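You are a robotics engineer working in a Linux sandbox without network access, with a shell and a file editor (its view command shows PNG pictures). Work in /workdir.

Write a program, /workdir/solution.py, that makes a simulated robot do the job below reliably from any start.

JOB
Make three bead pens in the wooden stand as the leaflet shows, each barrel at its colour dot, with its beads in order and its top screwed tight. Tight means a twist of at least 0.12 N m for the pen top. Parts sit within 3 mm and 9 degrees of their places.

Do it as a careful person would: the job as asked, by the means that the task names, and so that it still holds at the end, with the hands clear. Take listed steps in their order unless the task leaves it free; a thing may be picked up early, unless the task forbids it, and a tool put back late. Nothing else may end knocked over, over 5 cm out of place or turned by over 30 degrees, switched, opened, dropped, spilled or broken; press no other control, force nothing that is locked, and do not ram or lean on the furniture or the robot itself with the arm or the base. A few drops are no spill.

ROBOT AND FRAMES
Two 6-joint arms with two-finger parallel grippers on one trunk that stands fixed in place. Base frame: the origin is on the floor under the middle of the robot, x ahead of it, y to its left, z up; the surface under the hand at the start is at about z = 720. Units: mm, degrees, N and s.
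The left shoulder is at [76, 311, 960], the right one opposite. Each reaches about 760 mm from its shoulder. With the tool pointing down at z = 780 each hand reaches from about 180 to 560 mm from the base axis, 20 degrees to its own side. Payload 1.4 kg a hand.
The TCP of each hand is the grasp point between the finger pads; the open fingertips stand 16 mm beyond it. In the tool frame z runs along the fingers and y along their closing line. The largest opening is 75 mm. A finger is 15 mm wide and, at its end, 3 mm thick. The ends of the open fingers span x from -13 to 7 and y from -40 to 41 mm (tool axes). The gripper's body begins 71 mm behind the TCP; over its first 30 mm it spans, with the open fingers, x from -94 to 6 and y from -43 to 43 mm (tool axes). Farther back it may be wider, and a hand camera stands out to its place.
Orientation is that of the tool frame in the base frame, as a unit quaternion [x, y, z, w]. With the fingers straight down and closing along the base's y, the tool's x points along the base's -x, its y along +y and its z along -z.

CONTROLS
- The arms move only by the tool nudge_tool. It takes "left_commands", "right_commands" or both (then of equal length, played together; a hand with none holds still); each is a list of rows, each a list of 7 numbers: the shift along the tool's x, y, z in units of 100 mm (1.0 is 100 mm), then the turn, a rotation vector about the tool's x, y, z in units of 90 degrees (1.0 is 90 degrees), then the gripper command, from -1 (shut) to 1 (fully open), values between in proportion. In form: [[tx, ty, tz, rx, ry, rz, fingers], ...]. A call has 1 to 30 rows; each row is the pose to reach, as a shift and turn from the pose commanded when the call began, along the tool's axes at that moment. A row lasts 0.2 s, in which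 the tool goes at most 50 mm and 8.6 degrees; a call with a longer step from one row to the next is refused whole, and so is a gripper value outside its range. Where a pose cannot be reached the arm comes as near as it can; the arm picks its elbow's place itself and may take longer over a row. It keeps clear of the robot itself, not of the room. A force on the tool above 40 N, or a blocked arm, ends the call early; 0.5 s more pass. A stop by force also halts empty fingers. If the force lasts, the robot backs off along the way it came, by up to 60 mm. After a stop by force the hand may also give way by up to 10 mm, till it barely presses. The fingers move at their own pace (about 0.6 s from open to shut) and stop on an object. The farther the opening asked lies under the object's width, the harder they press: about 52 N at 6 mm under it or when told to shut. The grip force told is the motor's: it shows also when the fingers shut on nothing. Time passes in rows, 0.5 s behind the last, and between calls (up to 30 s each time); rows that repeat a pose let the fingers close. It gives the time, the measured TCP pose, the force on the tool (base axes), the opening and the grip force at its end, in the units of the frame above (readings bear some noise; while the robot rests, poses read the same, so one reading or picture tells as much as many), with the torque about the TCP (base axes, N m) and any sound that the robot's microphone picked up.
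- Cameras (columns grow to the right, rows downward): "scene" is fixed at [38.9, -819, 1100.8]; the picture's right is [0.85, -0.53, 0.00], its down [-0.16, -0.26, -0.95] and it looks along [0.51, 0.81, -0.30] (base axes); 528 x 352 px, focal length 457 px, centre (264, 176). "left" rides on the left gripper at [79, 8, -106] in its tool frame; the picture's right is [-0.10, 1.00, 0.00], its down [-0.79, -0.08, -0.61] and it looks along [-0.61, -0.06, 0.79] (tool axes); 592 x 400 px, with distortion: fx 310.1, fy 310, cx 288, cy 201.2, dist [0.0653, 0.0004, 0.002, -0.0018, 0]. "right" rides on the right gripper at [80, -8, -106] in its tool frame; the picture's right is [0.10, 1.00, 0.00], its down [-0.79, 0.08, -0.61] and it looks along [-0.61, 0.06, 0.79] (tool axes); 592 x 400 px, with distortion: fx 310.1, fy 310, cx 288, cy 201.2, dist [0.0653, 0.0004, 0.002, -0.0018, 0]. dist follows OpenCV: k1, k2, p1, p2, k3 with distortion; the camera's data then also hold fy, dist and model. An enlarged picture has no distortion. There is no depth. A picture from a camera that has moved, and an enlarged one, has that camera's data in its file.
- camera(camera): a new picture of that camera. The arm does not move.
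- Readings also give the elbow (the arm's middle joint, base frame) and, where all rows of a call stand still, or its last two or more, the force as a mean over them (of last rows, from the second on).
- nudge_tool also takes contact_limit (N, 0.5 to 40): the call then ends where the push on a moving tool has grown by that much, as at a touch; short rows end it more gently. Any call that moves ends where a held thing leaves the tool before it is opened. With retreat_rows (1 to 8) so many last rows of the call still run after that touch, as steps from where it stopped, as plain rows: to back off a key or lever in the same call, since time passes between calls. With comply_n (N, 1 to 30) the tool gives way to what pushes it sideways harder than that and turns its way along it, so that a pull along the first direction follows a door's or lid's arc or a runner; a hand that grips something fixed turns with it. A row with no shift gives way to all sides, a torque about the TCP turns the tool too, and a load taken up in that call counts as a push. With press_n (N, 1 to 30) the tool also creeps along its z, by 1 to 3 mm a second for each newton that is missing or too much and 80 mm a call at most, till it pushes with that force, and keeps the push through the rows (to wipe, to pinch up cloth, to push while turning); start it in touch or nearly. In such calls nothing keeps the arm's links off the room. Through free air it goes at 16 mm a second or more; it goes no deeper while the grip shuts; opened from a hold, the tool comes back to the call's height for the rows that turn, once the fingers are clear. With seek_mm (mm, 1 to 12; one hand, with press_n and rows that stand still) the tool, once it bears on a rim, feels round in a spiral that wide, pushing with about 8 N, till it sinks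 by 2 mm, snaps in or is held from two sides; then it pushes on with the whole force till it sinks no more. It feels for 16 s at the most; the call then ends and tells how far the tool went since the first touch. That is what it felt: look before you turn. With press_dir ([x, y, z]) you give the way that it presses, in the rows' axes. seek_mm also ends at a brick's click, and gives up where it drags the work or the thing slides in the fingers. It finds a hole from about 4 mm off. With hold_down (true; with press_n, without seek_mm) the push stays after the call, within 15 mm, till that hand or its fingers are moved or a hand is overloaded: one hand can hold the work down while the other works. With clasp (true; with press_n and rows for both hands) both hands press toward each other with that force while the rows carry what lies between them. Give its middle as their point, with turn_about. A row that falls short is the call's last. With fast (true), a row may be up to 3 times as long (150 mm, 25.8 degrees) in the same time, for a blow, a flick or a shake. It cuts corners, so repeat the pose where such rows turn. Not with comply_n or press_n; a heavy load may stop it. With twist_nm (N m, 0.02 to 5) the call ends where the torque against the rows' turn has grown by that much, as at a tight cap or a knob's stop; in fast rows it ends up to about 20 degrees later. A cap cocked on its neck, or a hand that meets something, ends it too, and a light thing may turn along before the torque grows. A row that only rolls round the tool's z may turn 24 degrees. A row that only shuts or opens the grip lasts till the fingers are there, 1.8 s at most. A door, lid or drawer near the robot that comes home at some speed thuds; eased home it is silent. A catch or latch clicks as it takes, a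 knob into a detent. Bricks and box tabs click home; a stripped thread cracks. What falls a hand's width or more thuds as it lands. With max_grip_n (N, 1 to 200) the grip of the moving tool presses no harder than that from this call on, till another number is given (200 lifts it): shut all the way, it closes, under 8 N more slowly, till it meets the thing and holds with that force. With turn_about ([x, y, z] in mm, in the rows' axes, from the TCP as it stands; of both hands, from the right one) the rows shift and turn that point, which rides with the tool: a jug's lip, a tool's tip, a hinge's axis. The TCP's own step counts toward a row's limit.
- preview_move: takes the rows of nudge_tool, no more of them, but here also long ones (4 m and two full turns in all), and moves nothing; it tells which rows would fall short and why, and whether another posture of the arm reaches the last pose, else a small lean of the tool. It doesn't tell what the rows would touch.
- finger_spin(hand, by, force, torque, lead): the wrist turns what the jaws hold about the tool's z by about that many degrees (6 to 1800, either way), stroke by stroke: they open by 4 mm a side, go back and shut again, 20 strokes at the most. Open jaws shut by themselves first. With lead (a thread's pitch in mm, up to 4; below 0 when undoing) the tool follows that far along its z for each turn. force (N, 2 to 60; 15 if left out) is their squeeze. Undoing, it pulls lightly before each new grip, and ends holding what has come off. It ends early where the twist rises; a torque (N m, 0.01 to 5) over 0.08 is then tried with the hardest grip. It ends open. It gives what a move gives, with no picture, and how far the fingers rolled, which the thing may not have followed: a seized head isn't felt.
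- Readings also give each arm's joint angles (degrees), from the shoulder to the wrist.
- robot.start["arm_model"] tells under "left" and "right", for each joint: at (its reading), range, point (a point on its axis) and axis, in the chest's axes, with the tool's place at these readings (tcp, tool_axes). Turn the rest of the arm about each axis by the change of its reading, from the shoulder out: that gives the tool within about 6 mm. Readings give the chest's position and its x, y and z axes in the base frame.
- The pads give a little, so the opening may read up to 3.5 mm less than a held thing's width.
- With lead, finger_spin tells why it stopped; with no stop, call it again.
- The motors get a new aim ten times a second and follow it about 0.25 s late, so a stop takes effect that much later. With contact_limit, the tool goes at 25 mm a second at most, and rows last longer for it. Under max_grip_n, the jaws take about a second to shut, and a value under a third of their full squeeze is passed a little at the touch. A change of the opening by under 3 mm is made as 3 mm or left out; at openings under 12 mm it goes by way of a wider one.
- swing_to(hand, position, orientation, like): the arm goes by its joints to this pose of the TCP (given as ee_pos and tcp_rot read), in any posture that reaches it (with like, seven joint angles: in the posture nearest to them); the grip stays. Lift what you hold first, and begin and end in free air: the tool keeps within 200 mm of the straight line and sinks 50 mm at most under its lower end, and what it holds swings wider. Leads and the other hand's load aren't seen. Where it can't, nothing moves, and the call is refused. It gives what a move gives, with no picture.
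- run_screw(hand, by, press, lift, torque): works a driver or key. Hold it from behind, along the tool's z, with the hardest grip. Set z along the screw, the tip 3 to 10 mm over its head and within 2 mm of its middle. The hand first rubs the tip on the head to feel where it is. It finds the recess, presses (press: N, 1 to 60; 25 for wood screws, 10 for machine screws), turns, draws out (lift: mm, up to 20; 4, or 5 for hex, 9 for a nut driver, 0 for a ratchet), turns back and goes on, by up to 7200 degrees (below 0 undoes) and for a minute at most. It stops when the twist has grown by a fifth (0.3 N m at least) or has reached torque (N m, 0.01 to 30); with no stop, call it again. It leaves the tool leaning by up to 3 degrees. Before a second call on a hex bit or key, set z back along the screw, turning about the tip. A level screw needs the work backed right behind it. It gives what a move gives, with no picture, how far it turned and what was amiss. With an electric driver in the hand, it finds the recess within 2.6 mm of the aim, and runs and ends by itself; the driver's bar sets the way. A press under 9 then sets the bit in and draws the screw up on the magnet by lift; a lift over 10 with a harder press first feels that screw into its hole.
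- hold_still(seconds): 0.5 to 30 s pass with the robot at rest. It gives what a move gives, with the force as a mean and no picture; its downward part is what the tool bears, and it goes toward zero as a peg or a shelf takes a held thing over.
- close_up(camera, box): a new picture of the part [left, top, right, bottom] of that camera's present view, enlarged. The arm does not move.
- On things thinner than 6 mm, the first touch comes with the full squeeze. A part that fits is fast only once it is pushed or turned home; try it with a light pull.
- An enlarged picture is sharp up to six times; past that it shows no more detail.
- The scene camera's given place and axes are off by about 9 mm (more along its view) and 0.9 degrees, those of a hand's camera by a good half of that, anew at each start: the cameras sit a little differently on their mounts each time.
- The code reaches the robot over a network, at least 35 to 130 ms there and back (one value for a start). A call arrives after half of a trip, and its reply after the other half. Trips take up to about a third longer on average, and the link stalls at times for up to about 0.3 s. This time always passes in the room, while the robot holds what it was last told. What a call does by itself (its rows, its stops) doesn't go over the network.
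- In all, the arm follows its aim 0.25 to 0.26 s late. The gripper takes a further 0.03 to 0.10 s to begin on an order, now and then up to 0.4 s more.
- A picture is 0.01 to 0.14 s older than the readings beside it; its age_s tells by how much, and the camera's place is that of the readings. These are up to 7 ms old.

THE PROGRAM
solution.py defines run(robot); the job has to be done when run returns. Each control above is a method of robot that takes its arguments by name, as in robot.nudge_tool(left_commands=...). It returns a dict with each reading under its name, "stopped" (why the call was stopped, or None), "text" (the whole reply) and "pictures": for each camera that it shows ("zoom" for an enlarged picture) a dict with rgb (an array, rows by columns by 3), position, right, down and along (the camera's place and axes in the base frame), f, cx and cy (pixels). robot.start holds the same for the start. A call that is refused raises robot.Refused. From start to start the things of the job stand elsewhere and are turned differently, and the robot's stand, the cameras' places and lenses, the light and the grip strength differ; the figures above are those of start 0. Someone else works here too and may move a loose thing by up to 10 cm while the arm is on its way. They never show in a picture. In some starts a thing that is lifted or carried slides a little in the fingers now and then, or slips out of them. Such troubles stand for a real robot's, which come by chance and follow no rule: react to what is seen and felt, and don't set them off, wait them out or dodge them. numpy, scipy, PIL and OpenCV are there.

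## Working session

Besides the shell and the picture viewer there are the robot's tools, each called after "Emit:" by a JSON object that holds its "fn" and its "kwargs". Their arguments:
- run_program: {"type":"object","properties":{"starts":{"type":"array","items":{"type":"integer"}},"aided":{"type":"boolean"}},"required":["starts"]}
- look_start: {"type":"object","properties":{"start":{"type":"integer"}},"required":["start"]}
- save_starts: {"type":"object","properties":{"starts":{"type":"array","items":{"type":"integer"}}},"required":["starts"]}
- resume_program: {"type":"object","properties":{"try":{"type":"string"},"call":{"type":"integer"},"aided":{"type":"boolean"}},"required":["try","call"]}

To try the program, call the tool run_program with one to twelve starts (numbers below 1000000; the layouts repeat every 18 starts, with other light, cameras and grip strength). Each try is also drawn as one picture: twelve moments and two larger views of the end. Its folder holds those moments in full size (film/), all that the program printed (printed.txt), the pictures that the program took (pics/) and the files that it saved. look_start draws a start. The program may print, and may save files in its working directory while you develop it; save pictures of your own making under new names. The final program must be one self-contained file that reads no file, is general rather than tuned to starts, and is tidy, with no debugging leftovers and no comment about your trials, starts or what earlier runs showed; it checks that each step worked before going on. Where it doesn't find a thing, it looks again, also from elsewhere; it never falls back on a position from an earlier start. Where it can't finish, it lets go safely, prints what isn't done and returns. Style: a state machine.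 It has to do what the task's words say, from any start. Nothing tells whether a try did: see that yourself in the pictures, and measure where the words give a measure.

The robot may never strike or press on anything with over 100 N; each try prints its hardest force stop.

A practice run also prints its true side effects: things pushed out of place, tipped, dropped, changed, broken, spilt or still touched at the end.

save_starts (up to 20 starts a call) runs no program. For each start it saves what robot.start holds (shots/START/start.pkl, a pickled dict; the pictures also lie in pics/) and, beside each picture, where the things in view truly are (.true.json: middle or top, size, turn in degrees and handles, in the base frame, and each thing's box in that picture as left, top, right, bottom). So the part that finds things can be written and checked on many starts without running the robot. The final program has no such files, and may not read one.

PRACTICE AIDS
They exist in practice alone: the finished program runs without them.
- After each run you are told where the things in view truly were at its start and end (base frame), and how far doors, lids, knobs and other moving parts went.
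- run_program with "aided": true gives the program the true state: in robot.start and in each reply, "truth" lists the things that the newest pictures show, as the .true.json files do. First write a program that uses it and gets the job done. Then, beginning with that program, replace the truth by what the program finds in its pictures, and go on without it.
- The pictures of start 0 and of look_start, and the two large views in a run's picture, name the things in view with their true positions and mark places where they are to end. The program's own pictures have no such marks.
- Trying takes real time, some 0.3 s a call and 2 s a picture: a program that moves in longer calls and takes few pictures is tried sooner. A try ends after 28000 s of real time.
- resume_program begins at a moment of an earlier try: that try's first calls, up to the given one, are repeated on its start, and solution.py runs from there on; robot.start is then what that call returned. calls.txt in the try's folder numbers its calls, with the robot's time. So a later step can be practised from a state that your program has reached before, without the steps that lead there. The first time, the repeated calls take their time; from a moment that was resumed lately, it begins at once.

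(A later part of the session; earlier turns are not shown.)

```bash
cd /workdir; cat src/20_view.py src/30_find.py
```

```text
# ---------------------------------------------------------------- pictures

class View:
    """A picture of a hand camera, placed in the room by that arm's present calibration."""

    def __init__(self, arm, q, picture):
        self.arm, self.q = arm, q
        self.rgb = np.asarray(picture["rgb"])
        self.f = picture["f"]
        self.centre = np.array([picture["cx"], picture["cy"]]) - 0.5
        self.size = np.array(self.rgb.shape[1::-1])
        self.place()

    def place(self):
        self.at, self.axes = self.arm.camera_pose(self.q)

    def project(self, points):
        local = (points - self.at) @ self.axes
        return self.centre + self.f * local[..., :2] / np.maximum(local[..., 2:], 1.0)

    def ray(self, pixels):
        flat = (np.asarray(pixels, float) - self.centre) / self.f
        return unit(np.concatenate([flat, np.ones_like(flat[..., :1])], -1) @ self.axes.T)

    def on_level(self, pixels, z):
        ray = self.ray(pixels)
        return self.at + ray * ((z - self.at[2]) / np.minimum(ray[..., 2:], -1e-3))

    def planes(self, pixel):
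        """The upright and the sloping plane through a pixel's ray, each as its normal and a point."""
        ray = self.ray(pixel)
        right = unit(np.cross(ray, UP))
        return [(right, self.at), (np.cross(right, ray), self.at)]

    def scale(self, point):
        """Pixels per mm at a point."""
        return self.f / np.maximum((point - self.at) @ self.axes[:, 2], 1.0)

    def shows(self, points, margin=0.0):
        """Whether points lie in the picture, with a margin in mm."""
        pixels, border = self.project(points), margin * self.scale(points)[..., None]
        return np.all((pixels >= border) & (pixels <= self.size - 1 - border), axis=-1)

    def warp(self, corner, across, down, shape):
        """The picture on a flat grid of the room, in units of the mat's colour."""
        lens = np.array([[self.f, 0, self.centre[0]], [0, self.f, self.centre[1]], [0, 0, 1]])
        grid = lens @ self.axes.T @ np.c_[across, down, corner - self.at]
        middle = corner + across * shape[0] / 2 + down * shape[1] / 2
        shrink = self.scale(middle) * np.linalg.norm(across)
        rgb = self.rgb.astype(np.float32)
        if shrink > 1.3:
            rgb = cv2.GaussianBlur(rgb, (0, 0), 0.4 * shrink)
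        flat = cv2.warpPerspective(rgb, grid, tuple(int(n) for n in shape),
                                   flags=cv2.INTER_LINEAR | cv2.WARP_INVERSE_MAP, borderMode=cv2.BORDER_REPLICATE)
        return flat / np.float32(self.arm.white)


class Plan:
    """A view laid onto a level plane of the room."""

    def __init__(self, view, z, detail, bounds=BENCH):
        self.view, self.detail = view, detail
        corners = view.on_level(np.array([[0, 0], [1, 0], [0, 1], [1, 1]]) * (view.size - 1), z)[:, :2]
        low, high = np.clip(corners.min(0), *bounds), np.clip(corners.max(0), *bounds)
        self.corner = np.r_[low, z]
        shape = np.maximum((high - low) * detail, 8)
        self.image = view.warp(self.corner, np.array([1, 0, 0]) / detail, np.array([0, 1, 0]) / detail, shape)

    def points(self, columns, rows):
        return self.corner + np.stack([columns, rows, np.zeros_like(rows)], -1) / self.detail

    def peaks(self, score, least, apart, margin):
        """The places of the score's peaks, the highest first."""
        size = 2 * int(apart * self.detail) + 1
        rows, columns = np.nonzero((score > least) & (score >= cv2.dilate(score, np.ones((size, size)))))
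        order = np.argsort(-score[rows, columns])
        points = self.points(columns[order], rows[order])
        return points[self.view.shows(points, margin)]


class Patch:
    """The part of a view round a point, seen square on, upright and at a fixed scale.

    Places in it are given in mm to the right of and above that point.
    """

    def __init__(self, view, point, half=(20.0, 20.0), detail=4.0):
        self.view, self.point, self.detail = view, point, detail
        self.distance = np.linalg.norm(point - view.at)
        self.along = (point - view.at) / self.distance
        self.right = unit(np.cross(self.along, UP))
        self.up = np.cross(self.right, self.along)
        self.middle = np.rint(np.array(half) * detail)
        self.image = view.warp(self.room(self.middle * [-1, 1] / detail), self.right / detail,
                               -self.up / detail, 2 * self.middle + 1)

    def room(self, places):
        return self.point + places[..., :1] * self.right + places[..., 1:] * self.up

    def flat(self, points):
        out = points - self.view.at
        return np.stack([out @ self.right, out @ self.up], -1) * (self.distance / (out @ self.along))[..., None]

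    def pixel(self, places):
        return self.view.project(self.room(places))

    def sample(self, places, image=None):
        image = self.image if image is None else image
        grid = np.float32(self.middle + places * [1, -1] * self.detail).reshape(1, -1, 2)
        values = cv2.remap(image, grid, None, cv2.INTER_LINEAR, borderMode=cv2.BORDER_REPLICATE)
        return values.reshape(places.shape[:-1] + image.shape[2:])

    def blurred(self, mm):
        return cv2.GaussianBlur(self.image, (0, 0), mm * self.detail)

    def shifted(self, image, places, reach):
        """For each place the square of the image round it."""
        span = int(reach * self.detail)
        padded = np.pad(image, [(span, span)] * 2 + [(0, 0)] * (image.ndim - 2), mode="edge")
        at = np.clip(np.rint(self.middle + places * [1, -1] * self.detail), 0, 2 * self.middle).astype(int)
        return np.array([padded[row:row + 2 * span + 1, column:column + 2 * span + 1] for column, row in at])

    def summit(self, score):
        """The shift at which a square of scores is highest, and that score."""
        at, best = summit(score)
        return (at - len(score) // 2) * [1, -1] / self.detail, best

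    @cached_property
    def slopes(self):
        """The structure tensor of the colours (right-right, right-up, up-up)."""
        down, across = np.gradient(self.blurred(1 / self.detail) * self.detail, axis=(0, 1))
        return np.stack([(across * across).mean(-1), -(across * down).mean(-1), (down * down).mean(-1)], -1)

    def hide(self, outline, margin=0.8):
        """Leaves the edges in and next to an outline out of all matching."""
        mask = np.zeros(self.image.shape[:2], np.uint8)
        corners = np.int32(np.rint(self.middle + outline * [1, -1] * self.detail))
        cv2.fillPoly(mask, [corners], 1)
        cv2.polylines(mask, [corners], True, 1, int(2 * margin * self.detail))
        self.slopes[mask > 0] = 0

    def edges(self, places, normals, reach, faint=0.04):
        """For each place and each shift, how clear an edge with that place's normal shows there."""
        xx, xy, yy = np.moveaxis(self.shifted(self.slopes, places, reach), -1, 0)
        nx, ny = np.float32(normals).T[:, :, None, None]
        square = nx * nx * xx + 2 * nx * ny * xy + ny * ny * yy
        strength = np.sqrt(xx + yy)
        return np.clip(3 * square / (xx + yy + 1e-9) - 2, 0, 1) * strength / (strength + faint)

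    def match(self, places, normals, reach):
        """The shift at which an outline lies best on the edges, and the share of it that does."""
        return self.summit(self.edges(places, normals, reach).mean(0))


def summit(score):
    """Column and row of the highest score, between the pixels, and that score."""
    row, column = np.unravel_index(score.argmax(), score.shape)
    near = np.pad(score, 1, mode="reflect")[row:row + 3, column:column + 3]
    fine = [(a - c) / min(2 * (a - 2 * b + c), -1e-9) for a, b, c in (near[1], near[:, 1])]
    return np.array([column, row]) + fine, score[row, column]


def moved(planes, shift):
    return [(normal, at + shift) for normal, at in planes]


def meeting(planes, guess, leeway=(8.0, 8.0, 8.0)):
    """The point that lies best on the planes, and near the guess where they leave it free."""
    normals = np.array([normal for normal, _ in planes])
    misses = np.array([normal @ (at - guess) for normal, at in planes])
    return guess + np.linalg.solve(normals.T @ normals + np.diag((0.3 / np.array(leeway)) ** 2), normals.T @ misses)


def rim(places, count=56):
    """Evenly spaced points on the convex outline of places, and their outward normals."""
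    hull = cv2.convexHull(np.float32(places))[:, 0].astype(float)
    hull = np.vstack([hull, hull[:1]])
    run = np.r_[0, np.cumsum(np.linalg.norm(np.diff(hull, axis=0), axis=1))]

    def walk(lead):
        stops = (np.arange(count) + lead) % count * run[-1] / count
        return np.c_[np.interp(stops, run, hull[:, 0]), np.interp(stops, run, hull[:, 1])]

    return walk(0), unit(walk(0.4) - walk(-0.4)) @ np.array([[0, -1], [1, 0]])

# ---------------------------------------------------------------- finding things in a view

@dataclass
class Seen:
    """A thing in a view: anchor is the point of it that shows at pixel."""
    kind: str
    view: View
    pixel: np.ndarray
    anchor: np.ndarray
    score: float
    axis: np.ndarray = None


def mat_colour(views):
    pixels = np.vstack([view.rgb[::4, ::4].reshape(-1, 3) for view in views]).astype(float)
    plain = (pixels.min(1) > 0.72 * pixels.max(1)) & (pixels.max(1) > 70)
    return np.median(pixels[plain], 0)


def colour_gap(colours, reference):
    """How unlike two colours are, with little weight on their brightness."""
    gap = np.log(colours + 0.15) - np.log(np.asarray(reference) + 0.15)
    shade = gap.mean(-1, keepdims=True)
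    return np.linalg.norm(gap - 0.72 * shade, axis=-1)


def likeness(colours, reference):
    """1 where the hue and depth of a colour are the reference's, 0 for greys and other hues."""
    tint, wanted = (np.log(c + 0.15) - np.log(c + 0.15).mean(-1, keepdims=True)
                    for c in (colours, np.float32(reference)))
    share = tint @ wanted / (wanted @ wanted)
    stray = np.linalg.norm(tint - share[..., None] * wanted, axis=-1) / np.linalg.norm(wanted)
    return np.clip(share - 0.8 * stray, 0, 0.7) / 0.7


def dark_spots(view, z, radius, least):
    """Places on a level where a dark disc of this radius has a brighter ring all round it."""
    plan = Plan(view, z, 4 / radius)
    light = np.log(cv2.GaussianBlur(plan.image.max(-1), (0, 0), 1.5) + 0.06)
    ring = np.zeros((15, 15), np.uint8)
    cv2.circle(ring, (7, 7), 7, 1)
    return plan.peaks(cv2.erode(light, ring) - light, least, 2 * radius, 1.8 * radius)


def lumps(view):
    """Places on the mat where something small and compact shows."""
    plan = Plan(view, MAT_Z + 7, 1.5)
    down, across = np.gradient(cv2.GaussianBlur(plan.image, (0, 0), 0.8), axis=(0, 1))
    xx, xy, yy = (cv2.GaussianBlur((a * b).mean(-1), (0, 0), 7) for a, b in
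                  ((across, across), (across, down), (down, down)))
    return plan.peaks(np.sqrt(np.abs((xx + yy) / 2 - np.hypot((xx - yy) / 2, xy))), 0.008, 8, 6)


def hole_in(patch, mouth, radius, reach):
    """Where a dark upright hole near mouth shows in the patch, and how much darker than its rim it is."""
    def ring(size):
        return patch.flat(mouth + circle(size * radius, count=20))

    light = patch.blurred(radius / 8).max(-1)
    inner, outer = (patch.shifted(np.sqrt(light), ring(size), reach).mean(0) for size in (0.75, 1.3))
    shift, _ = patch.summit(outer - inner)
    dark, bright = (patch.sample(ring(size) + shift, light) + 0.06 for size in (0.5, 1.7))
    return patch.flat(mouth) + shift, np.log(np.quantile(bright, 0.1) / np.median(dark))


def fit_outline(patch, centre, shape, reach, axes=np.eye(3)):
    """The shift, the score and the facing at which a part's outline fits best."""
    facings = np.arange(0, 60, 10) if shape is FACETED else [0]
    return max((patch.match(*rim(patch.flat(centre + shape.hull(facing) @ axes.T)), reach) + (facing,)
                for facing in facings), key=lambda fit: fit[1])


def body_colour(patch, place, radius):
    return np.median(patch.sample(place + np.vstack([circle(k * radius)[:, :2] for k in (0.4, 0.6, 0.8)])), 0)


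def upright_bead(view, mouth):
    """The bead whose hole shows near mouth, or None."""
    patch = Patch(view, mouth, (20, 22))
    place, depth = hole_in(patch, mouth, BORE, 1.5)
    if depth < 0.5:
        return None
    pixel, best = patch.pixel(place), None
    colour = body_colour(patch, place + patch.flat(mouth - 5 * UP), 6.5)
    for kind, (shape, reference) in KINDS.items():
        gap = colour_gap(colour, reference)
        if gap < 0.45 and shape is not CAP:
            anchor = view.on_level(pixel, MAT_Z + shape.height / 2 + shape.mouth)
            score = fit_outline(patch, anchor - shape.mouth * UP, shape, 0.75)[1] - 0.35 * gap
            if best is None or score > best.score:
                best = Seen(kind, view, pixel, anchor, score, UP)
    return best if best and best.score > 0.3 and view.shows(best.anchor - 4 * UP, 6) else None


def upright_beads(view):
    beads = (upright_bead(view, mouth) for mouth in dark_spots(view, MAT_Z + 12, BORE, 0.25)[:25])
    return [bead for bead in beads if bead]


def top_near(view, centre, reach):
    """A pen top, upright or lying, by its outline and its mirroring skin; or None."""
    patch = Patch(view, centre, (14 + reach, 15 + reach))
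    shift, score, _ = fit_outline(patch, centre, CAP, reach)
    skin = patch.sample(shift + np.vstack([circle(r)[:, :2] for r in (1.5, 3, 4.5)]))
    light = skin.mean(-1)
    if score < 0.27 or light.std() < 0.14 * light.mean() or colour_gap(np.median(skin, 0), KINDS["top"][1]) > 0.32:
        return None
    axis = UP
    for lying in level(np.arange(0, 180, 15)):
        fit = fit_outline(patch, centre, CAP, reach, frame(lying))
        if fit[1] > score + 0.02 * (axis is UP):
            (shift, score, _), axis = fit, lying
    pixel = patch.pixel(shift)
    if score < 0.38 or not view.shows(patch.room(shift), 8):
        return None
    return Seen("top", view, pixel, view.on_level(pixel, centre[2]), score, axis)


def likest(colour, kinds, most):
    """The kind that has this colour, or None."""
    gap, kind = min((colour_gap(colour, KINDS[kind][1]), kind) for kind in kinds)
    return kind if gap < most else None


def sockets(view):
    """The holes of the stand, each named after the colour of its dot."""
    found = []
    for mouth in dark_spots(view, STAND_TOP_Z - 1, SOCKET_RADIUS, 0.6)[:8]:
        patch = Patch(view, mouth, (30, 45))
        place, depth = hole_in(patch, mouth, SOCKET_RADIUS, 2.5)
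        wood = patch.sample(place + patch.flat(mouth + circle(13.0)))
        if depth < 0.7 or np.quantile(colour_gap(wood, (1.0, 0.72, 0.42)), 0.8) > 0.3:
            continue
        pixel = patch.pixel(place)
        anchor = view.on_level(pixel, STAND_TOP_Z - 1)
        dot = anchor + DOT_FROM_SOCKET + np.linspace(-14, 14, 15)[:, None] * UP
        colours = patch.sample(patch.flat(dot))
        colour = np.median(colours[np.argsort(colours[:, 2] / colours.sum(1))[-5:]], 0)
        kind = likest(colour * 0.9 / colour.max(), LEAFLET, 0.5)
        if kind and view.shows(dot[7], 5):
            found.append(Seen(kind + " socket", view, pixel, anchor, depth))
    return found


def barrel_near(view, kind, neck, reach):
    """An upright barrel, measured at its neck, where its colour ends under the collar; or None."""
    patch = Patch(view, neck - 12 * UP, (12 + reach, 26 + reach))
    ahead = unit(patch.along * [1, 1, 0])
    outward = np.vstack([np.repeat([patch.right, -patch.right], 10, 0),
                         level(heading(-ahead) + np.linspace(-55, 55, 10))])
    heights = np.r_[np.tile(np.linspace(-30, -2, 10), 2), np.zeros(10)]
    places = patch.flat(neck + BARREL_RADIUS * outward + heights[:, None] * UP)
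    normals = np.vstack([np.repeat([[1, 0], [-1, 0]], 10, 0), np.tile([0, 1], (10, 1))])
    like = likeness(patch.blurred(0.15), KINDS[kind][1])
    inner, outer = (patch.shifted(like, places + k * normals, reach) for k in (-0.9, 0.9))
    shift, step = patch.summit((inner - outer).mean(0))
    body = patch.sample(patch.flat(neck - np.arange(8, 32, 3)[:, None] * UP) + shift, like)
    if step < 0.25 or np.median(body) < 0.5 or not view.shows(neck, 8):
        return None
    pixel = patch.pixel(patch.flat(neck) + shift)
    return Seen(kind + " barrel", view, pixel, view.on_level(pixel, neck[2]), step)


def barrels_near(view, neck):
    """The upright barrels that have their necks level with this one and within 150 mm of it."""
    plan = Plan(view, neck[2], 1.0, neck[:2] + [[-150], [150]])
    levels = [view.warp(plan.corner - down * UP, *np.eye(3)[:2], plan.image.shape[1::-1])
              for down in (-12, 6, 14, 22, 30, 38)]
    found = []
    for kind in LEAFLET:
        like = [likeness(image, KINDS[kind][1]) for image in levels]
        score = cv2.GaussianBlur(np.min(like[1:], 0) - like[0], (0, 0), 1.5)
        barrels = [barrel_near(view, kind, point, 8) for point in plan.peaks(score, 0.3, 20, 8)[:3]]
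        found += sorted(filter(None, barrels), key=lambda seen: seen.score)[-1:]
    return found


def fingertip(view, side, width):
    """One fingertip against a light ground; its anchor is in the tool's frame."""
    detail = 6
    tip = FINGERTIP * [1, side, 1] + [0, side * width / 2, 0]
    p, rot = view.arm.true_pose(view.q)
    corner, outward, back = p + rot @ (tip + [0, -20 * side, 26]), side * rot[:, 1] / detail, -rot[:, 2] / detail
    light = view.warp(corner, outward, back, (40 * detail, 52 * detail)).max(-1)
    ground = cv2.dilate(cv2.GaussianBlur(light, (0, 0), 2), np.ones((15, 15)))
    dark = np.clip((0.85 - light / np.maximum(ground, 0.5)) / 0.55, 0, 1)
    _, labels = cv2.connectedComponents(np.uint8(dark > 0.5))
    dark *= cv2.dilate(np.uint8(np.isin(labels, labels[-1]) & (labels > 0)), np.ones((7, 7)))
    y, z = np.meshgrid(np.arange(-30, 31) / detail, np.arange(-24, 31) / detail)
    wedge = np.clip(0.5 + 2.5 * np.minimum.reduce([z, 1.4 + 0.28 * z - y, 1.4 + 0.12 * z + y]), 0, 1)
    misfit = cv2.matchTemplate(dark, np.float32(wedge), cv2.TM_SQDIFF) / wedge.sum()
    (column, row), score = summit(-misfit)
    if score < -0.25:
        return None
    return Seen("tip", view, view.project(corner + (column + 30) * outward + (row + 24) * back), tip, 1 + score)


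def rod_near(view, tip, length, reach, end=True):
    """The tip of an upright rod of which so much is bare, or None. Without its end in view only sideways."""
    patch = Patch(view, tip, (6 + reach, length + 8), detail=7.0)
    drop, best = -patch.flat(tip - length * UP)[1], (0, None)
    for lean in np.arange(-0.06, 0.061, 0.02) if length > 12 else [0.0]:
        def sides(heights):
            places = np.array([(lean * h + side * ROD_RADIUS, h) for h in heights for side in (-1, 1)])
            return patch.edges(places, np.tile([1, 0], (len(places), 1)), reach, 0.08).reshape(len(heights), 2, -1)

        score = sides(np.linspace(-drop, -1.5, 12)).mean(0).prod(0) ** 0.5
        side = int(np.sqrt(len(score)))
        if end:
            dome = level(np.arange(30, 151, 20))[:, :2]
            cap = patch.edges(dome * [1.3, 1.5] - [0, 1.4], dome, reach, 0.08).mean(0).ravel()
            score = 0.7 * score + 0.3 * cap - 0.25 * sides(np.linspace(0.6, 2.4, 4)).mean((0, 1))
        else:
            score = score - np.repeat(np.abs(np.arange(side) - side // 2), side)
        shift, score = patch.summit(score.reshape(side, side))
        best = max(best, (score, shift), key=lambda fit: fit[0])
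    return Seen("rod", view, patch.pixel(best[1]), tip, best[0]) if best[0] > 0.3 else None


def finger_near(patch, p, rot, width, reach):
    """The shift and score at which the other hand's nearer finger fits best, and its outline there."""
    side = np.sign((patch.view.at - p) @ rot[:, 1])
    skin = finger_points(width)
    skin = skin[(skin[:, 1] * side > 0) & (skin[:, 2] > -15)]
    outline, normals = rim(patch.flat(p + skin @ rot.T), 120)
    end = np.linalg.norm(outline - patch.flat(p + rot @ [0, side * width / 2, 16]), axis=1) < 17
    light = np.log(patch.blurred(0.2).max(-1) + 0.1)
    inner, outer = (patch.shifted(light, outline[end] + k * normals[end], reach) for k in (-0.45, 0.45))
    deep = patch.shifted(light, outline[end] - 2 * normals[end], reach)
    shift, score = patch.summit((np.tanh(outer - inner) * np.clip(-2 * deep - 0.4, 0, 1)).mean(0))
    return shift, score, outline + shift
```

```bash
cd /workdir; cat src/40_calibrate.py src/50_room.py src/55_grips.py
```

```text
# ---------------------------------------------------------------- calibration

@dataclass(eq=False)
class Mark:
    """A point that stands still in the room, at a height known to within leeway."""
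    at: np.ndarray
    leeway: float
    z: float = field(init=False)

    def __post_init__(self):
        self.at, self.z = np.array(self.at), self.at[2]


class Calibration:
    """Fits the errors of both arms and the places of marks to all that the cameras saw."""

    def __init__(self, arms):
        self.arms = arms
        self.sightings = []
        self.spans = []

    def add(self, seen, mark=None, noise=0.4):
        """Notes a sighting of a mark or, without one, of a point of the camera's own hand."""
        view = seen.view
        slope = (seen.pixel - view.centre) / view.f
        self.sightings.append((view.arm, view.q, slope, mark, seen.anchor, noise))

    def solve(self, rounds=4):
        marks = list(dict.fromkeys(s[3] for s in self.sightings if s[3] is not None))
        count = len(Arm.USUAL_ERRORS)
        first = count * len(self.arms)
        prior = np.r_[np.tile(Arm.USUAL_ERRORS, len(self.arms)), np.ravel([(*m.at[:2], m.z) for m in marks])]
        spread = np.r_[np.tile(Arm.ERROR_SPREAD, len(self.arms)), np.ravel([(100, 100, m.leeway) for m in marks])]
        x = np.r_[np.ravel([arm.errors for arm in self.arms]), np.ravel([m.at for m in marks])]
        for _ in range(rounds):
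            firmness = 1 / (spread ** 2 + (prior - x) ** 2 / 6)
            normal, pull = np.diag(firmness), (prior - x) * firmness
            self.misses = []
            for k, arm in enumerate(self.arms):
                own = [s for s in self.sightings if s[0] is arm]
                if own:
                    columns = np.array([first + 3 * marks.index(s[3]) if s[3] else -1 for s in own])
                    miss, jac = self.linearise(arm, own, x, slice(k * count, (k + 1) * count), columns)
                    weight = np.repeat(1 / (1 + (miss ** 2).sum(1) / 4), 2)
                    normal += jac.T @ (jac * weight[:, None])
                    pull -= jac.T @ (miss.ravel() * weight)
                    self.misses.append(miss)
            for a, b, length in self.spans:
                i, j = (first + 3 * marks.index(mark) for mark in (a, b))
                between, row = x[j:j + 3] - x[i:i + 3], np.zeros(len(x))
                row[i:i + 3], row[j:j + 3] = -unit(between), unit(between)
                normal += np.outer(row, row) / 0.1 ** 2
                pull += row * (length - np.linalg.norm(between)) / 0.1 ** 2
            x = x + np.linalg.solve(normal, pull)
        for k, arm in enumerate(self.arms):
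            arm.errors = x[k * count:(k + 1) * count]
        for mark, at in zip(marks, x[first:].reshape(-1, 3)):
            mark.at = at

    @staticmethod
    def linearise(arm, sightings, x, errors, columns):
        """The misses of one arm's sightings, in units of their noise, and how they change with x."""
        _, q, slopes, _, anchors, noise = (np.array(column) for column in zip(*sightings))
        fixed = columns >= 0
        spots = x[columns[:, None] + np.arange(3)]

        def misses(values, shift=0.0):
            p, rot = arm.true_pose(q, values)
            at, axes = arm.camera_pose(q, values)
            points = np.where(fixed[:, None], spots + shift, p + np.einsum("nij,nj->ni", rot, anchors))
            local = np.einsum("ni,nij->nj", points - at, axes)
            return (local[:, :2] - slopes * local[:, 2:]) / (noise * np.sqrt(1 + (slopes ** 2).sum(1)))[:, None]

        miss = misses(x[errors])
        jac = np.zeros(miss.shape + x.shape)
        for k, step in enumerate(np.eye(len(x[errors])) * 1e-3):
            jac[:, :, errors.start + k] = (misses(x[errors] + step) - miss) * 1e3
        for k, step in enumerate(np.eye(3)):
            jac[fixed, :, columns[fixed] + k] = (misses(x[errors], step) - miss)[fixed]
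        return miss, jac.reshape(-1, len(x))

# ---------------------------------------------------------------- the room and ways through it

@dataclass(eq=False)
class Part:
    """A loose bead, top or barrel. Its mark lies rise above its middle; axis is None while unknown."""
    kind: str
    mark: Mark
    rise: float = 0.0
    axis: np.ndarray = None
    facing: float = 0.0

    @property
    def centre(self):
        return self.mark.at - self.rise * UP

    @property
    def shape(self):
        return KINDS[self.kind][0]

    @property
    def upright(self):
        return self.axis is not None and self.axis[2] > 0.98

    @property
    def rest(self):
        """How far its middle is above what it lies on."""
        if self.axis is None:
            return self.shape.height / 2
        return -(self.shape.hull(self.facing) @ frame(self.axis).T)[:, 2].min()


@dataclass(eq=False)
class Pen:
    """A place in the stand and what has been built there."""
    colour: str
    socket: Mark
    seated: bool = False
    layers: int = 0
    tight: bool = False

    @property
    def neck(self):
        return self.socket.at * [1, 1, 0] + (SOCKET_FLOOR_Z + BARREL_LENGTH - COLLAR) * UP

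    @property
    def tip(self):
        return self.neck + (COLLAR + ROD_LENGTH) * UP

    @property
    def waist(self):
        return self.socket.at * [1, 1, 0] + HOLD_Z * UP

    @property
    def beads(self):
        return LEAFLET[self.colour][:min(self.layers, 4)]

    def filled(self, count):
        """The point of the rod up to which its first beads reach."""
        return self.neck + (COLLAR + sum(KINDS[kind][0].height for kind in LEAFLET[self.colour][:count])) * UP


def finger_points(opening):
    """Points on the skin of both fingers, in the tool's frame."""
    return np.array([(x, side * (opening / 2 + y), z) for z, front, thickness in FINGER
                     for x in np.linspace(FINGERTIP[0], front, 3 + int(-front / 14))
                     for side in (-1, 1) for y in (0, thickness / 2, thickness)])


def hand_balls():
    """Balls (x, y, z, radius) that fill the gripper's body, its motor and its camera."""
    body = [(x, y, -86, 17) for x in (-8, -32, -56, -80) for y in (-28, 0, 28)]
    motor = [(-44, 0, z, 33) for z in (-120, -140, -160)]
    bracket = [(x, 0, -141 + x / 14, 8) for x in (0, 15, 30, 45, 60)]
    camera = [(x, y, z, 8) for x, z in ((86, -114), (94, -124), (75, -122), (83, -133)) for y in (-13, 0, 13)]
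    return np.array(body + motor + bracket + camera, float)


def body(arm, q, opening, load=()):
    """Centres and radii of balls that stand for an arm at joint angles q, with what it carries."""
    p, rot, _, joints = arm.chain.links(q + arm.bend(q))
    fingers = finger_points(opening)
    balls = np.vstack([np.c_[fingers, np.zeros(len(fingers))], hand_balls(), *load])
    share = np.linspace(0, 1, 5)[:, None]
    links = [joints[..., None, k, :] * (1 - share) + joints[..., None, k + 1, :] * share for k in (2, 3)]
    centres = np.concatenate([p[..., None, :] + balls[:, :3] @ rot.swapaxes(-1, -2), *links], -2)
    return centres, np.r_[balls[:, 3], np.full(10, 45.0)]


def apart(still, moving):
    """The gap between each ball of the moving body and the still one."""
    (their_centres, their_radii), (centres, radii) = still, moving
    return np.min([cKDTree(their_centres[their_radii == r]).query(centres, distance_upper_bound=150)[0] - r
                   for r in np.unique(their_radii)], 0) - radii


def box_distance(points, low, high):
    out = np.maximum(low - points, points - high)
    return np.linalg.norm(np.maximum(out, 0), axis=-1) + np.minimum(out.max(-1), 0)


class Room:
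    """What is known to stand where, and which poses and paths keep clear of it."""

    def __init__(self, arms):
        self.arms = arms
        self.pens, self.parts, self.barrels = [], [], []
        self.origin, self.axes = np.array([520.0, 0.0, 0.0]), np.eye(3)

    def other(self, arm):
        return self.arms[arm is self.arms[0]]

    def align(self):
        """Takes the board's place from the sockets."""
        at = np.array(sorted((pen.socket.at for pen in self.pens), key=lambda p: p[1]))
        self.origin, self.axes = at.mean(0) * [1, 1, 0], turn(UP, heading(at[-1] - at[0]) - 90)

    def on_board(self, points):
        return self.origin + np.asarray(points, float) @ self.axes.T

    def local(self, points):
        return (points - self.origin) @ self.axes

    def off_mat(self, points):
        """How far points are outside the mat's edge; below zero within."""
        return box_distance(self.local(points)[..., :2], *MAT[:, :2])

    def floor(self, points):
        return np.where(self.off_mat(points) < 0, MAT_Z, TABLE_Z)

    def gaps(self, points, ignore=()):
        """The distance of points from the nearest thing on the table."""
        posts = [(part.centre, 0, 9.5) for part in self.parts if part not in ignore]
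        for barrel in self.barrels:
            if barrel not in ignore:
                posts += [(barrel.mark.at - 75 * UP, 75, 5), (barrel.mark.at, COLLAR + ROD_LENGTH, 2)]
        for pen in self.pens:
            if pen.seated and pen not in ignore:
                posts += [(pen.neck - 50 * UP, 50, 5), (pen.neck + 10 * UP, 54, 9.5 if pen.layers else 2)]
        posts += [(pin, 4, 1.5) for pin in self.on_board(PINS)]
        local = self.local(points)
        gaps = box_distance(points, *PLATE)
        for low, high in FIXTURES:
            gaps = np.minimum(gaps, box_distance(local, low, high))
        for foot, height, radius in posts:
            gaps = np.minimum(gaps, box_distance(points, foot, foot + height * UP) - radius)
        return gaps

    def clearance(self, arm, q, opening, ignore=(), load=(), hands_gap=20.0):
        """How far an arm at q keeps from everything; fingertips count as 6 mm off the mat when on it."""
        centres, radii = body(arm, q, opening, load)
        local = self.local(centres)
        floor = np.minimum(box_distance(local, *MAT), box_distance(local, *TABLE)) + 6 * (radii == 0)
        other = self.other(arm)
        gaps = np.minimum(self.gaps(centres, ignore), floor) - radii
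        if np.isfinite(hands_gap):
            gaps = np.minimum(gaps, apart(body(other, other.q, other.width), (centres, radii)) - hands_gap)
        return gaps.min(-1)

    @staticmethod
    def postures(arm, p, rot):
        """Joint angles for tool poses, and a cost that is endless out of reach and grows near limits."""
        q, miss = arm.joints_for(p, rot)
        limits = arm.chain.limits + np.outer(np.arange(6) == 2, [16, -18])
        room = np.minimum(q - limits[:, 0], limits[:, 1] - q).min(-1)
        return q, np.where((miss < 0.5) & (room > 4), np.maximum(1 - room / 24, 0) ** 2 * 3, np.inf)

    def way_to(self, arm, p, yaw, tilt, ignore=(), load=(), hands_gap=20.0):
        """A joint path to a pose: the lowest that keeps clear, or else the one that keeps clearest."""
        here, axes = arm.pose()
        ends = [(here, *yaw_and_tilt(axes)), (p, yaw, tilt)]
        best = None
        for height, back in [(0, 0)] + list(itertools.product((810, 870, 930, 980), (0, 50, 110))):
            stops = []
            for at, its_yaw, its_tilt in ends:
                if at[2] < height - 10:
                    top = at * [1, 1, 0] + height * UP - back * unit((at - arm.chain.base) * [1, 1, 0])
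                    stops.append((top, its_yaw, its_tilt))
            if height and not stops:
                continue
            path, miss = arm.route(stops + ends[1:])
            if miss.max() > 1 or path[:, 2].max() > 160:
                continue
            whole = np.vstack([arm.q, path])
            gaps = self.clearance(arm, whole, max(arm.width, arm.opening), ignore, load, hands_gap)
            steps = np.linalg.norm(np.diff(arm.chain.pose(whole)[0], axis=0), axis=1)
            gone = np.r_[0, np.cumsum(steps)]
            need = np.minimum(28, np.minimum(gaps[0] + 0.2 * gone, gaps[-1] + 0.2 * (gone[-1] - gone)) - 4)
            spare = (gaps - need).min()
            if spare >= 0:
                return path
            if gaps[1:-1].min(initial=99) > 4 and (best is None or spare > best[0]):
                best = spare, path
        if best is None:
            raise Trouble("no clear way for the %s arm" % arm.side)
        return best[1]

    def viewpoints(self, arm, target, yaw, tilt, distance, ignore=(), sway=(40, 20, 70)):
        """Tool poses (position, yaw, tilt) that show the target, those nearest to the wish first."""
        steps = np.array(list(itertools.product(*(np.linspace(-1, 1, n) for n in (9, 7, 5)))))
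        yaws, tilts, distances = (steps * sway + [yaw, tilt, distance]).T
        rot = attitude(yaws, tilts)
        eye = target - distances[:, None] * (rot @ arm.mount_axes @ unit(np.array([0, -0.33, 1])))
        p = eye - rot @ arm.mount_at
        q, cost = self.postures(arm, p, rot)
        cost = cost + (steps ** 2) @ [3, 1.5, 1]
        if any(isinstance(thing, Pen) for thing in ignore):
            cost[np.abs(unit((eye - target) * [1, 1, 0]) @ self.axes[:, 0]) < 0.24] += 4
        for k in np.argsort(cost)[:np.isfinite(cost).sum()]:
            sight = target + np.linspace(25, distances[k], 40)[:, None] * unit(eye[k] - target)
            if self.gaps(sight, ignore).min() > 4 and self.clearance(arm, q[k], arm.opening) > 25:
                yield p[k], yaws[k], tilts[k]

# ---------------------------------------------------------------- choosing how to hold things

@dataclass
class Grip:
    """A way to take a part: the tool's pose on it, and the tilt at which it is let go."""
    arm: Arm
    p: np.ndarray
    yaw: float
    tilt: float
    cost: float
    last_tilt: float = 0.0

    @property
    def rot(self):
        return attitude(self.yaw, self.tilt)


def jaws_for(shape):
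    return shape.width + 10


def pinch_points(rise, tilts):
    """For each tilt the point between the pads, rise above their lowest corner, that is safest to aim at."""
    sin, cos = np.sin(np.radians(tilts)), np.cos(np.radians(tilts))
    inset = np.minimum(1.5 + (rise - 1.5 * (sin + cos)) / (2 * np.maximum(sin, 0.01)), 7.0)
    depth = (rise - (inset - TIP_WIDTH * (sin < 0)) * sin) / cos
    return HEEL - np.stack([inset, 0 * inset, depth], -1)


def pinch_poses(room, part, yaws, tilts):
    """Where the TCP goes to pinch a part low down, and how deep in the pads the part then sits."""
    rot, points = attitude(yaws, tilts), pinch_points(part.rest, tilts)
    p = part.centre - (rot @ points[..., None])[..., 0]
    tips = p[:, None] + finger_points(jaws_for(part.shape))[:58] @ rot.swapaxes(-1, -2)
    raised = np.maximum((np.where(room.off_mat(tips) < 2, MAT_Z, TABLE_Z) - tips[..., 2]).max(1), 0)
    return p + raised[:, None] * UP, (HEEL - points)[:, 2] - raised + 4 * (part.shape is CAP and part.upright)


def grips(room, arm, part, tilts, yaws=None):
    """The ways in which an arm can take a part, with their costs."""
    azimuth = heading(part.centre - arm.chain.base)
    if yaws is None and part.shape is FACETED:
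        yaws = (part.facing + 30 + np.add.outer(np.arange(0, 360, 60), [-7, 0, 7])).ravel()
    elif yaws is None:
        yaws = azimuth + np.arange(-110, 111, 10)
    yaws, tilts = (grid.ravel() for grid in np.meshgrid(yaws, tilts))
    p, depth = pinch_poses(room, part, yaws, tilts)
    q, cost = room.postures(arm, np.array([p, p + 45 * UP]), attitude(yaws, tilts))
    cost = cost.mean(0) + (wrap(yaws - azimuth) / 50) ** 2 + np.where(depth > 1, np.maximum(3.2 - depth, 0) * 4, np.inf)
    usable = np.flatnonzero(np.isfinite(cost))
    if len(usable) == 0:
        return []
    gaps = room.clearance(arm, q[:, usable], jaws_for(part.shape), [part], hands_gap=-np.inf).min(0)
    return [Grip(arm, p[k], yaws[k], tilts[k], cost[k] + max(6 - gap, 0) ** 2 / 3, tilts[k])
            for k, gap in zip(usable, gaps) if gap > 0]


def threading_yaws(room, arm, pen, tilts):
    """For each tilt the best heading of an arm at a pen's rod, and its cost."""
    swings = np.arange(-40, 41, 10)
    yaws = heading(pen.tip - arm.chain.base) + swings
    rot = attitude(*np.meshgrid(yaws, tilts))
    p = pen.tip + np.array([35, -8])[:, None, None, None] * UP - rot @ [2, 0, 12]
    q, cost = room.postures(arm, p, rot)
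    cost = cost.max(0) + (np.maximum(STRETCHED - q[1, ..., 2], 0) / 12) ** 2 + ((swings + 10 * arm.sign) / 25) ** 2
    return {tilt: (yaws[row.argmin()], row.min()) for tilt, row in zip(tilts, cost)}


def best_grip(room, part, pen):
    """The best way to take an upright part and bring it to a pen with the same hand, or None."""
    tilts, found = np.arange(0, 46, 5), []
    for arm in room.arms:
        at_rod = threading_yaws(room, arm, pen, tilts)
        for grip in grips(room, arm, part, tilts):
            grip.cost += at_rod[grip.tilt][1] + ((grip.tilt - 20) / 20) ** 2
            found.append(grip)
    return min((grip for grip in found if np.isfinite(grip.cost)), key=lambda grip: grip.cost, default=None)


@dataclass
class Stance:
    """How one hand holds a barrel still while the other turns the top from one heading to another."""
    holder: Arm
    yaw: float
    turner: Arm
    tilt: float
    first: float
    last: float


def stances(room, pen):
    """The ways to screw a pen's top, the best first."""
    found = []
    for holder in room.arms:
        turner = room.other(holder)
        yaws = -holder.sign * np.arange(-30, 91, 10.0)
        rot = attitude(yaws, HOLD_TILT)
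        q, cost = room.postures(holder, pen.waist - rot @ HOLD_POINT, rot)
        gaps = room.clearance(holder, q, 24, [pen], hands_gap=-np.inf)
        cost = cost + np.where(gaps > 3, np.maximum(8 - gaps, 0), np.inf)
        sweep, tilts = np.arange(-130, 131, 10.0), np.arange(-10, 41, 5.0)
        rot = attitude(*np.meshgrid(sweep, tilts))
        turning, strain = room.postures(turner, pen.tip + 3 * UP - rot @ TURN_POINT, rot)
        strain[room.clearance(turner, turning, 22, [pen], hands_gap=-np.inf) < 6] = np.inf
        usable = np.isfinite(strain)
        for k in np.flatnonzero(np.isfinite(cost)):
            gaps = np.full(strain.shape, -np.inf)
            gaps[usable] = apart(body(holder, q[k], 10), body(turner, turning[usable], 20)).min(-1)
            for count in range(4, 10):
                windows = np.lib.stride_tricks.sliding_window_view(np.minimum(gaps, 16) - strain, count, 1)
                merit = windows.min(-1) + 0.8 * count - cost[k] - np.abs(tilts)[:, None] / 15
                row, column = np.unravel_index(merit.argmax(), merit.shape)
                found.append((merit[row, column], Stance(holder, yaws[k], turner, tilts[row],
                                                         sweep[column + count - 1], sweep[column])))
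    return [stance for merit, stance in sorted(found, key=lambda pair: -pair[0]) if merit > -5]
```

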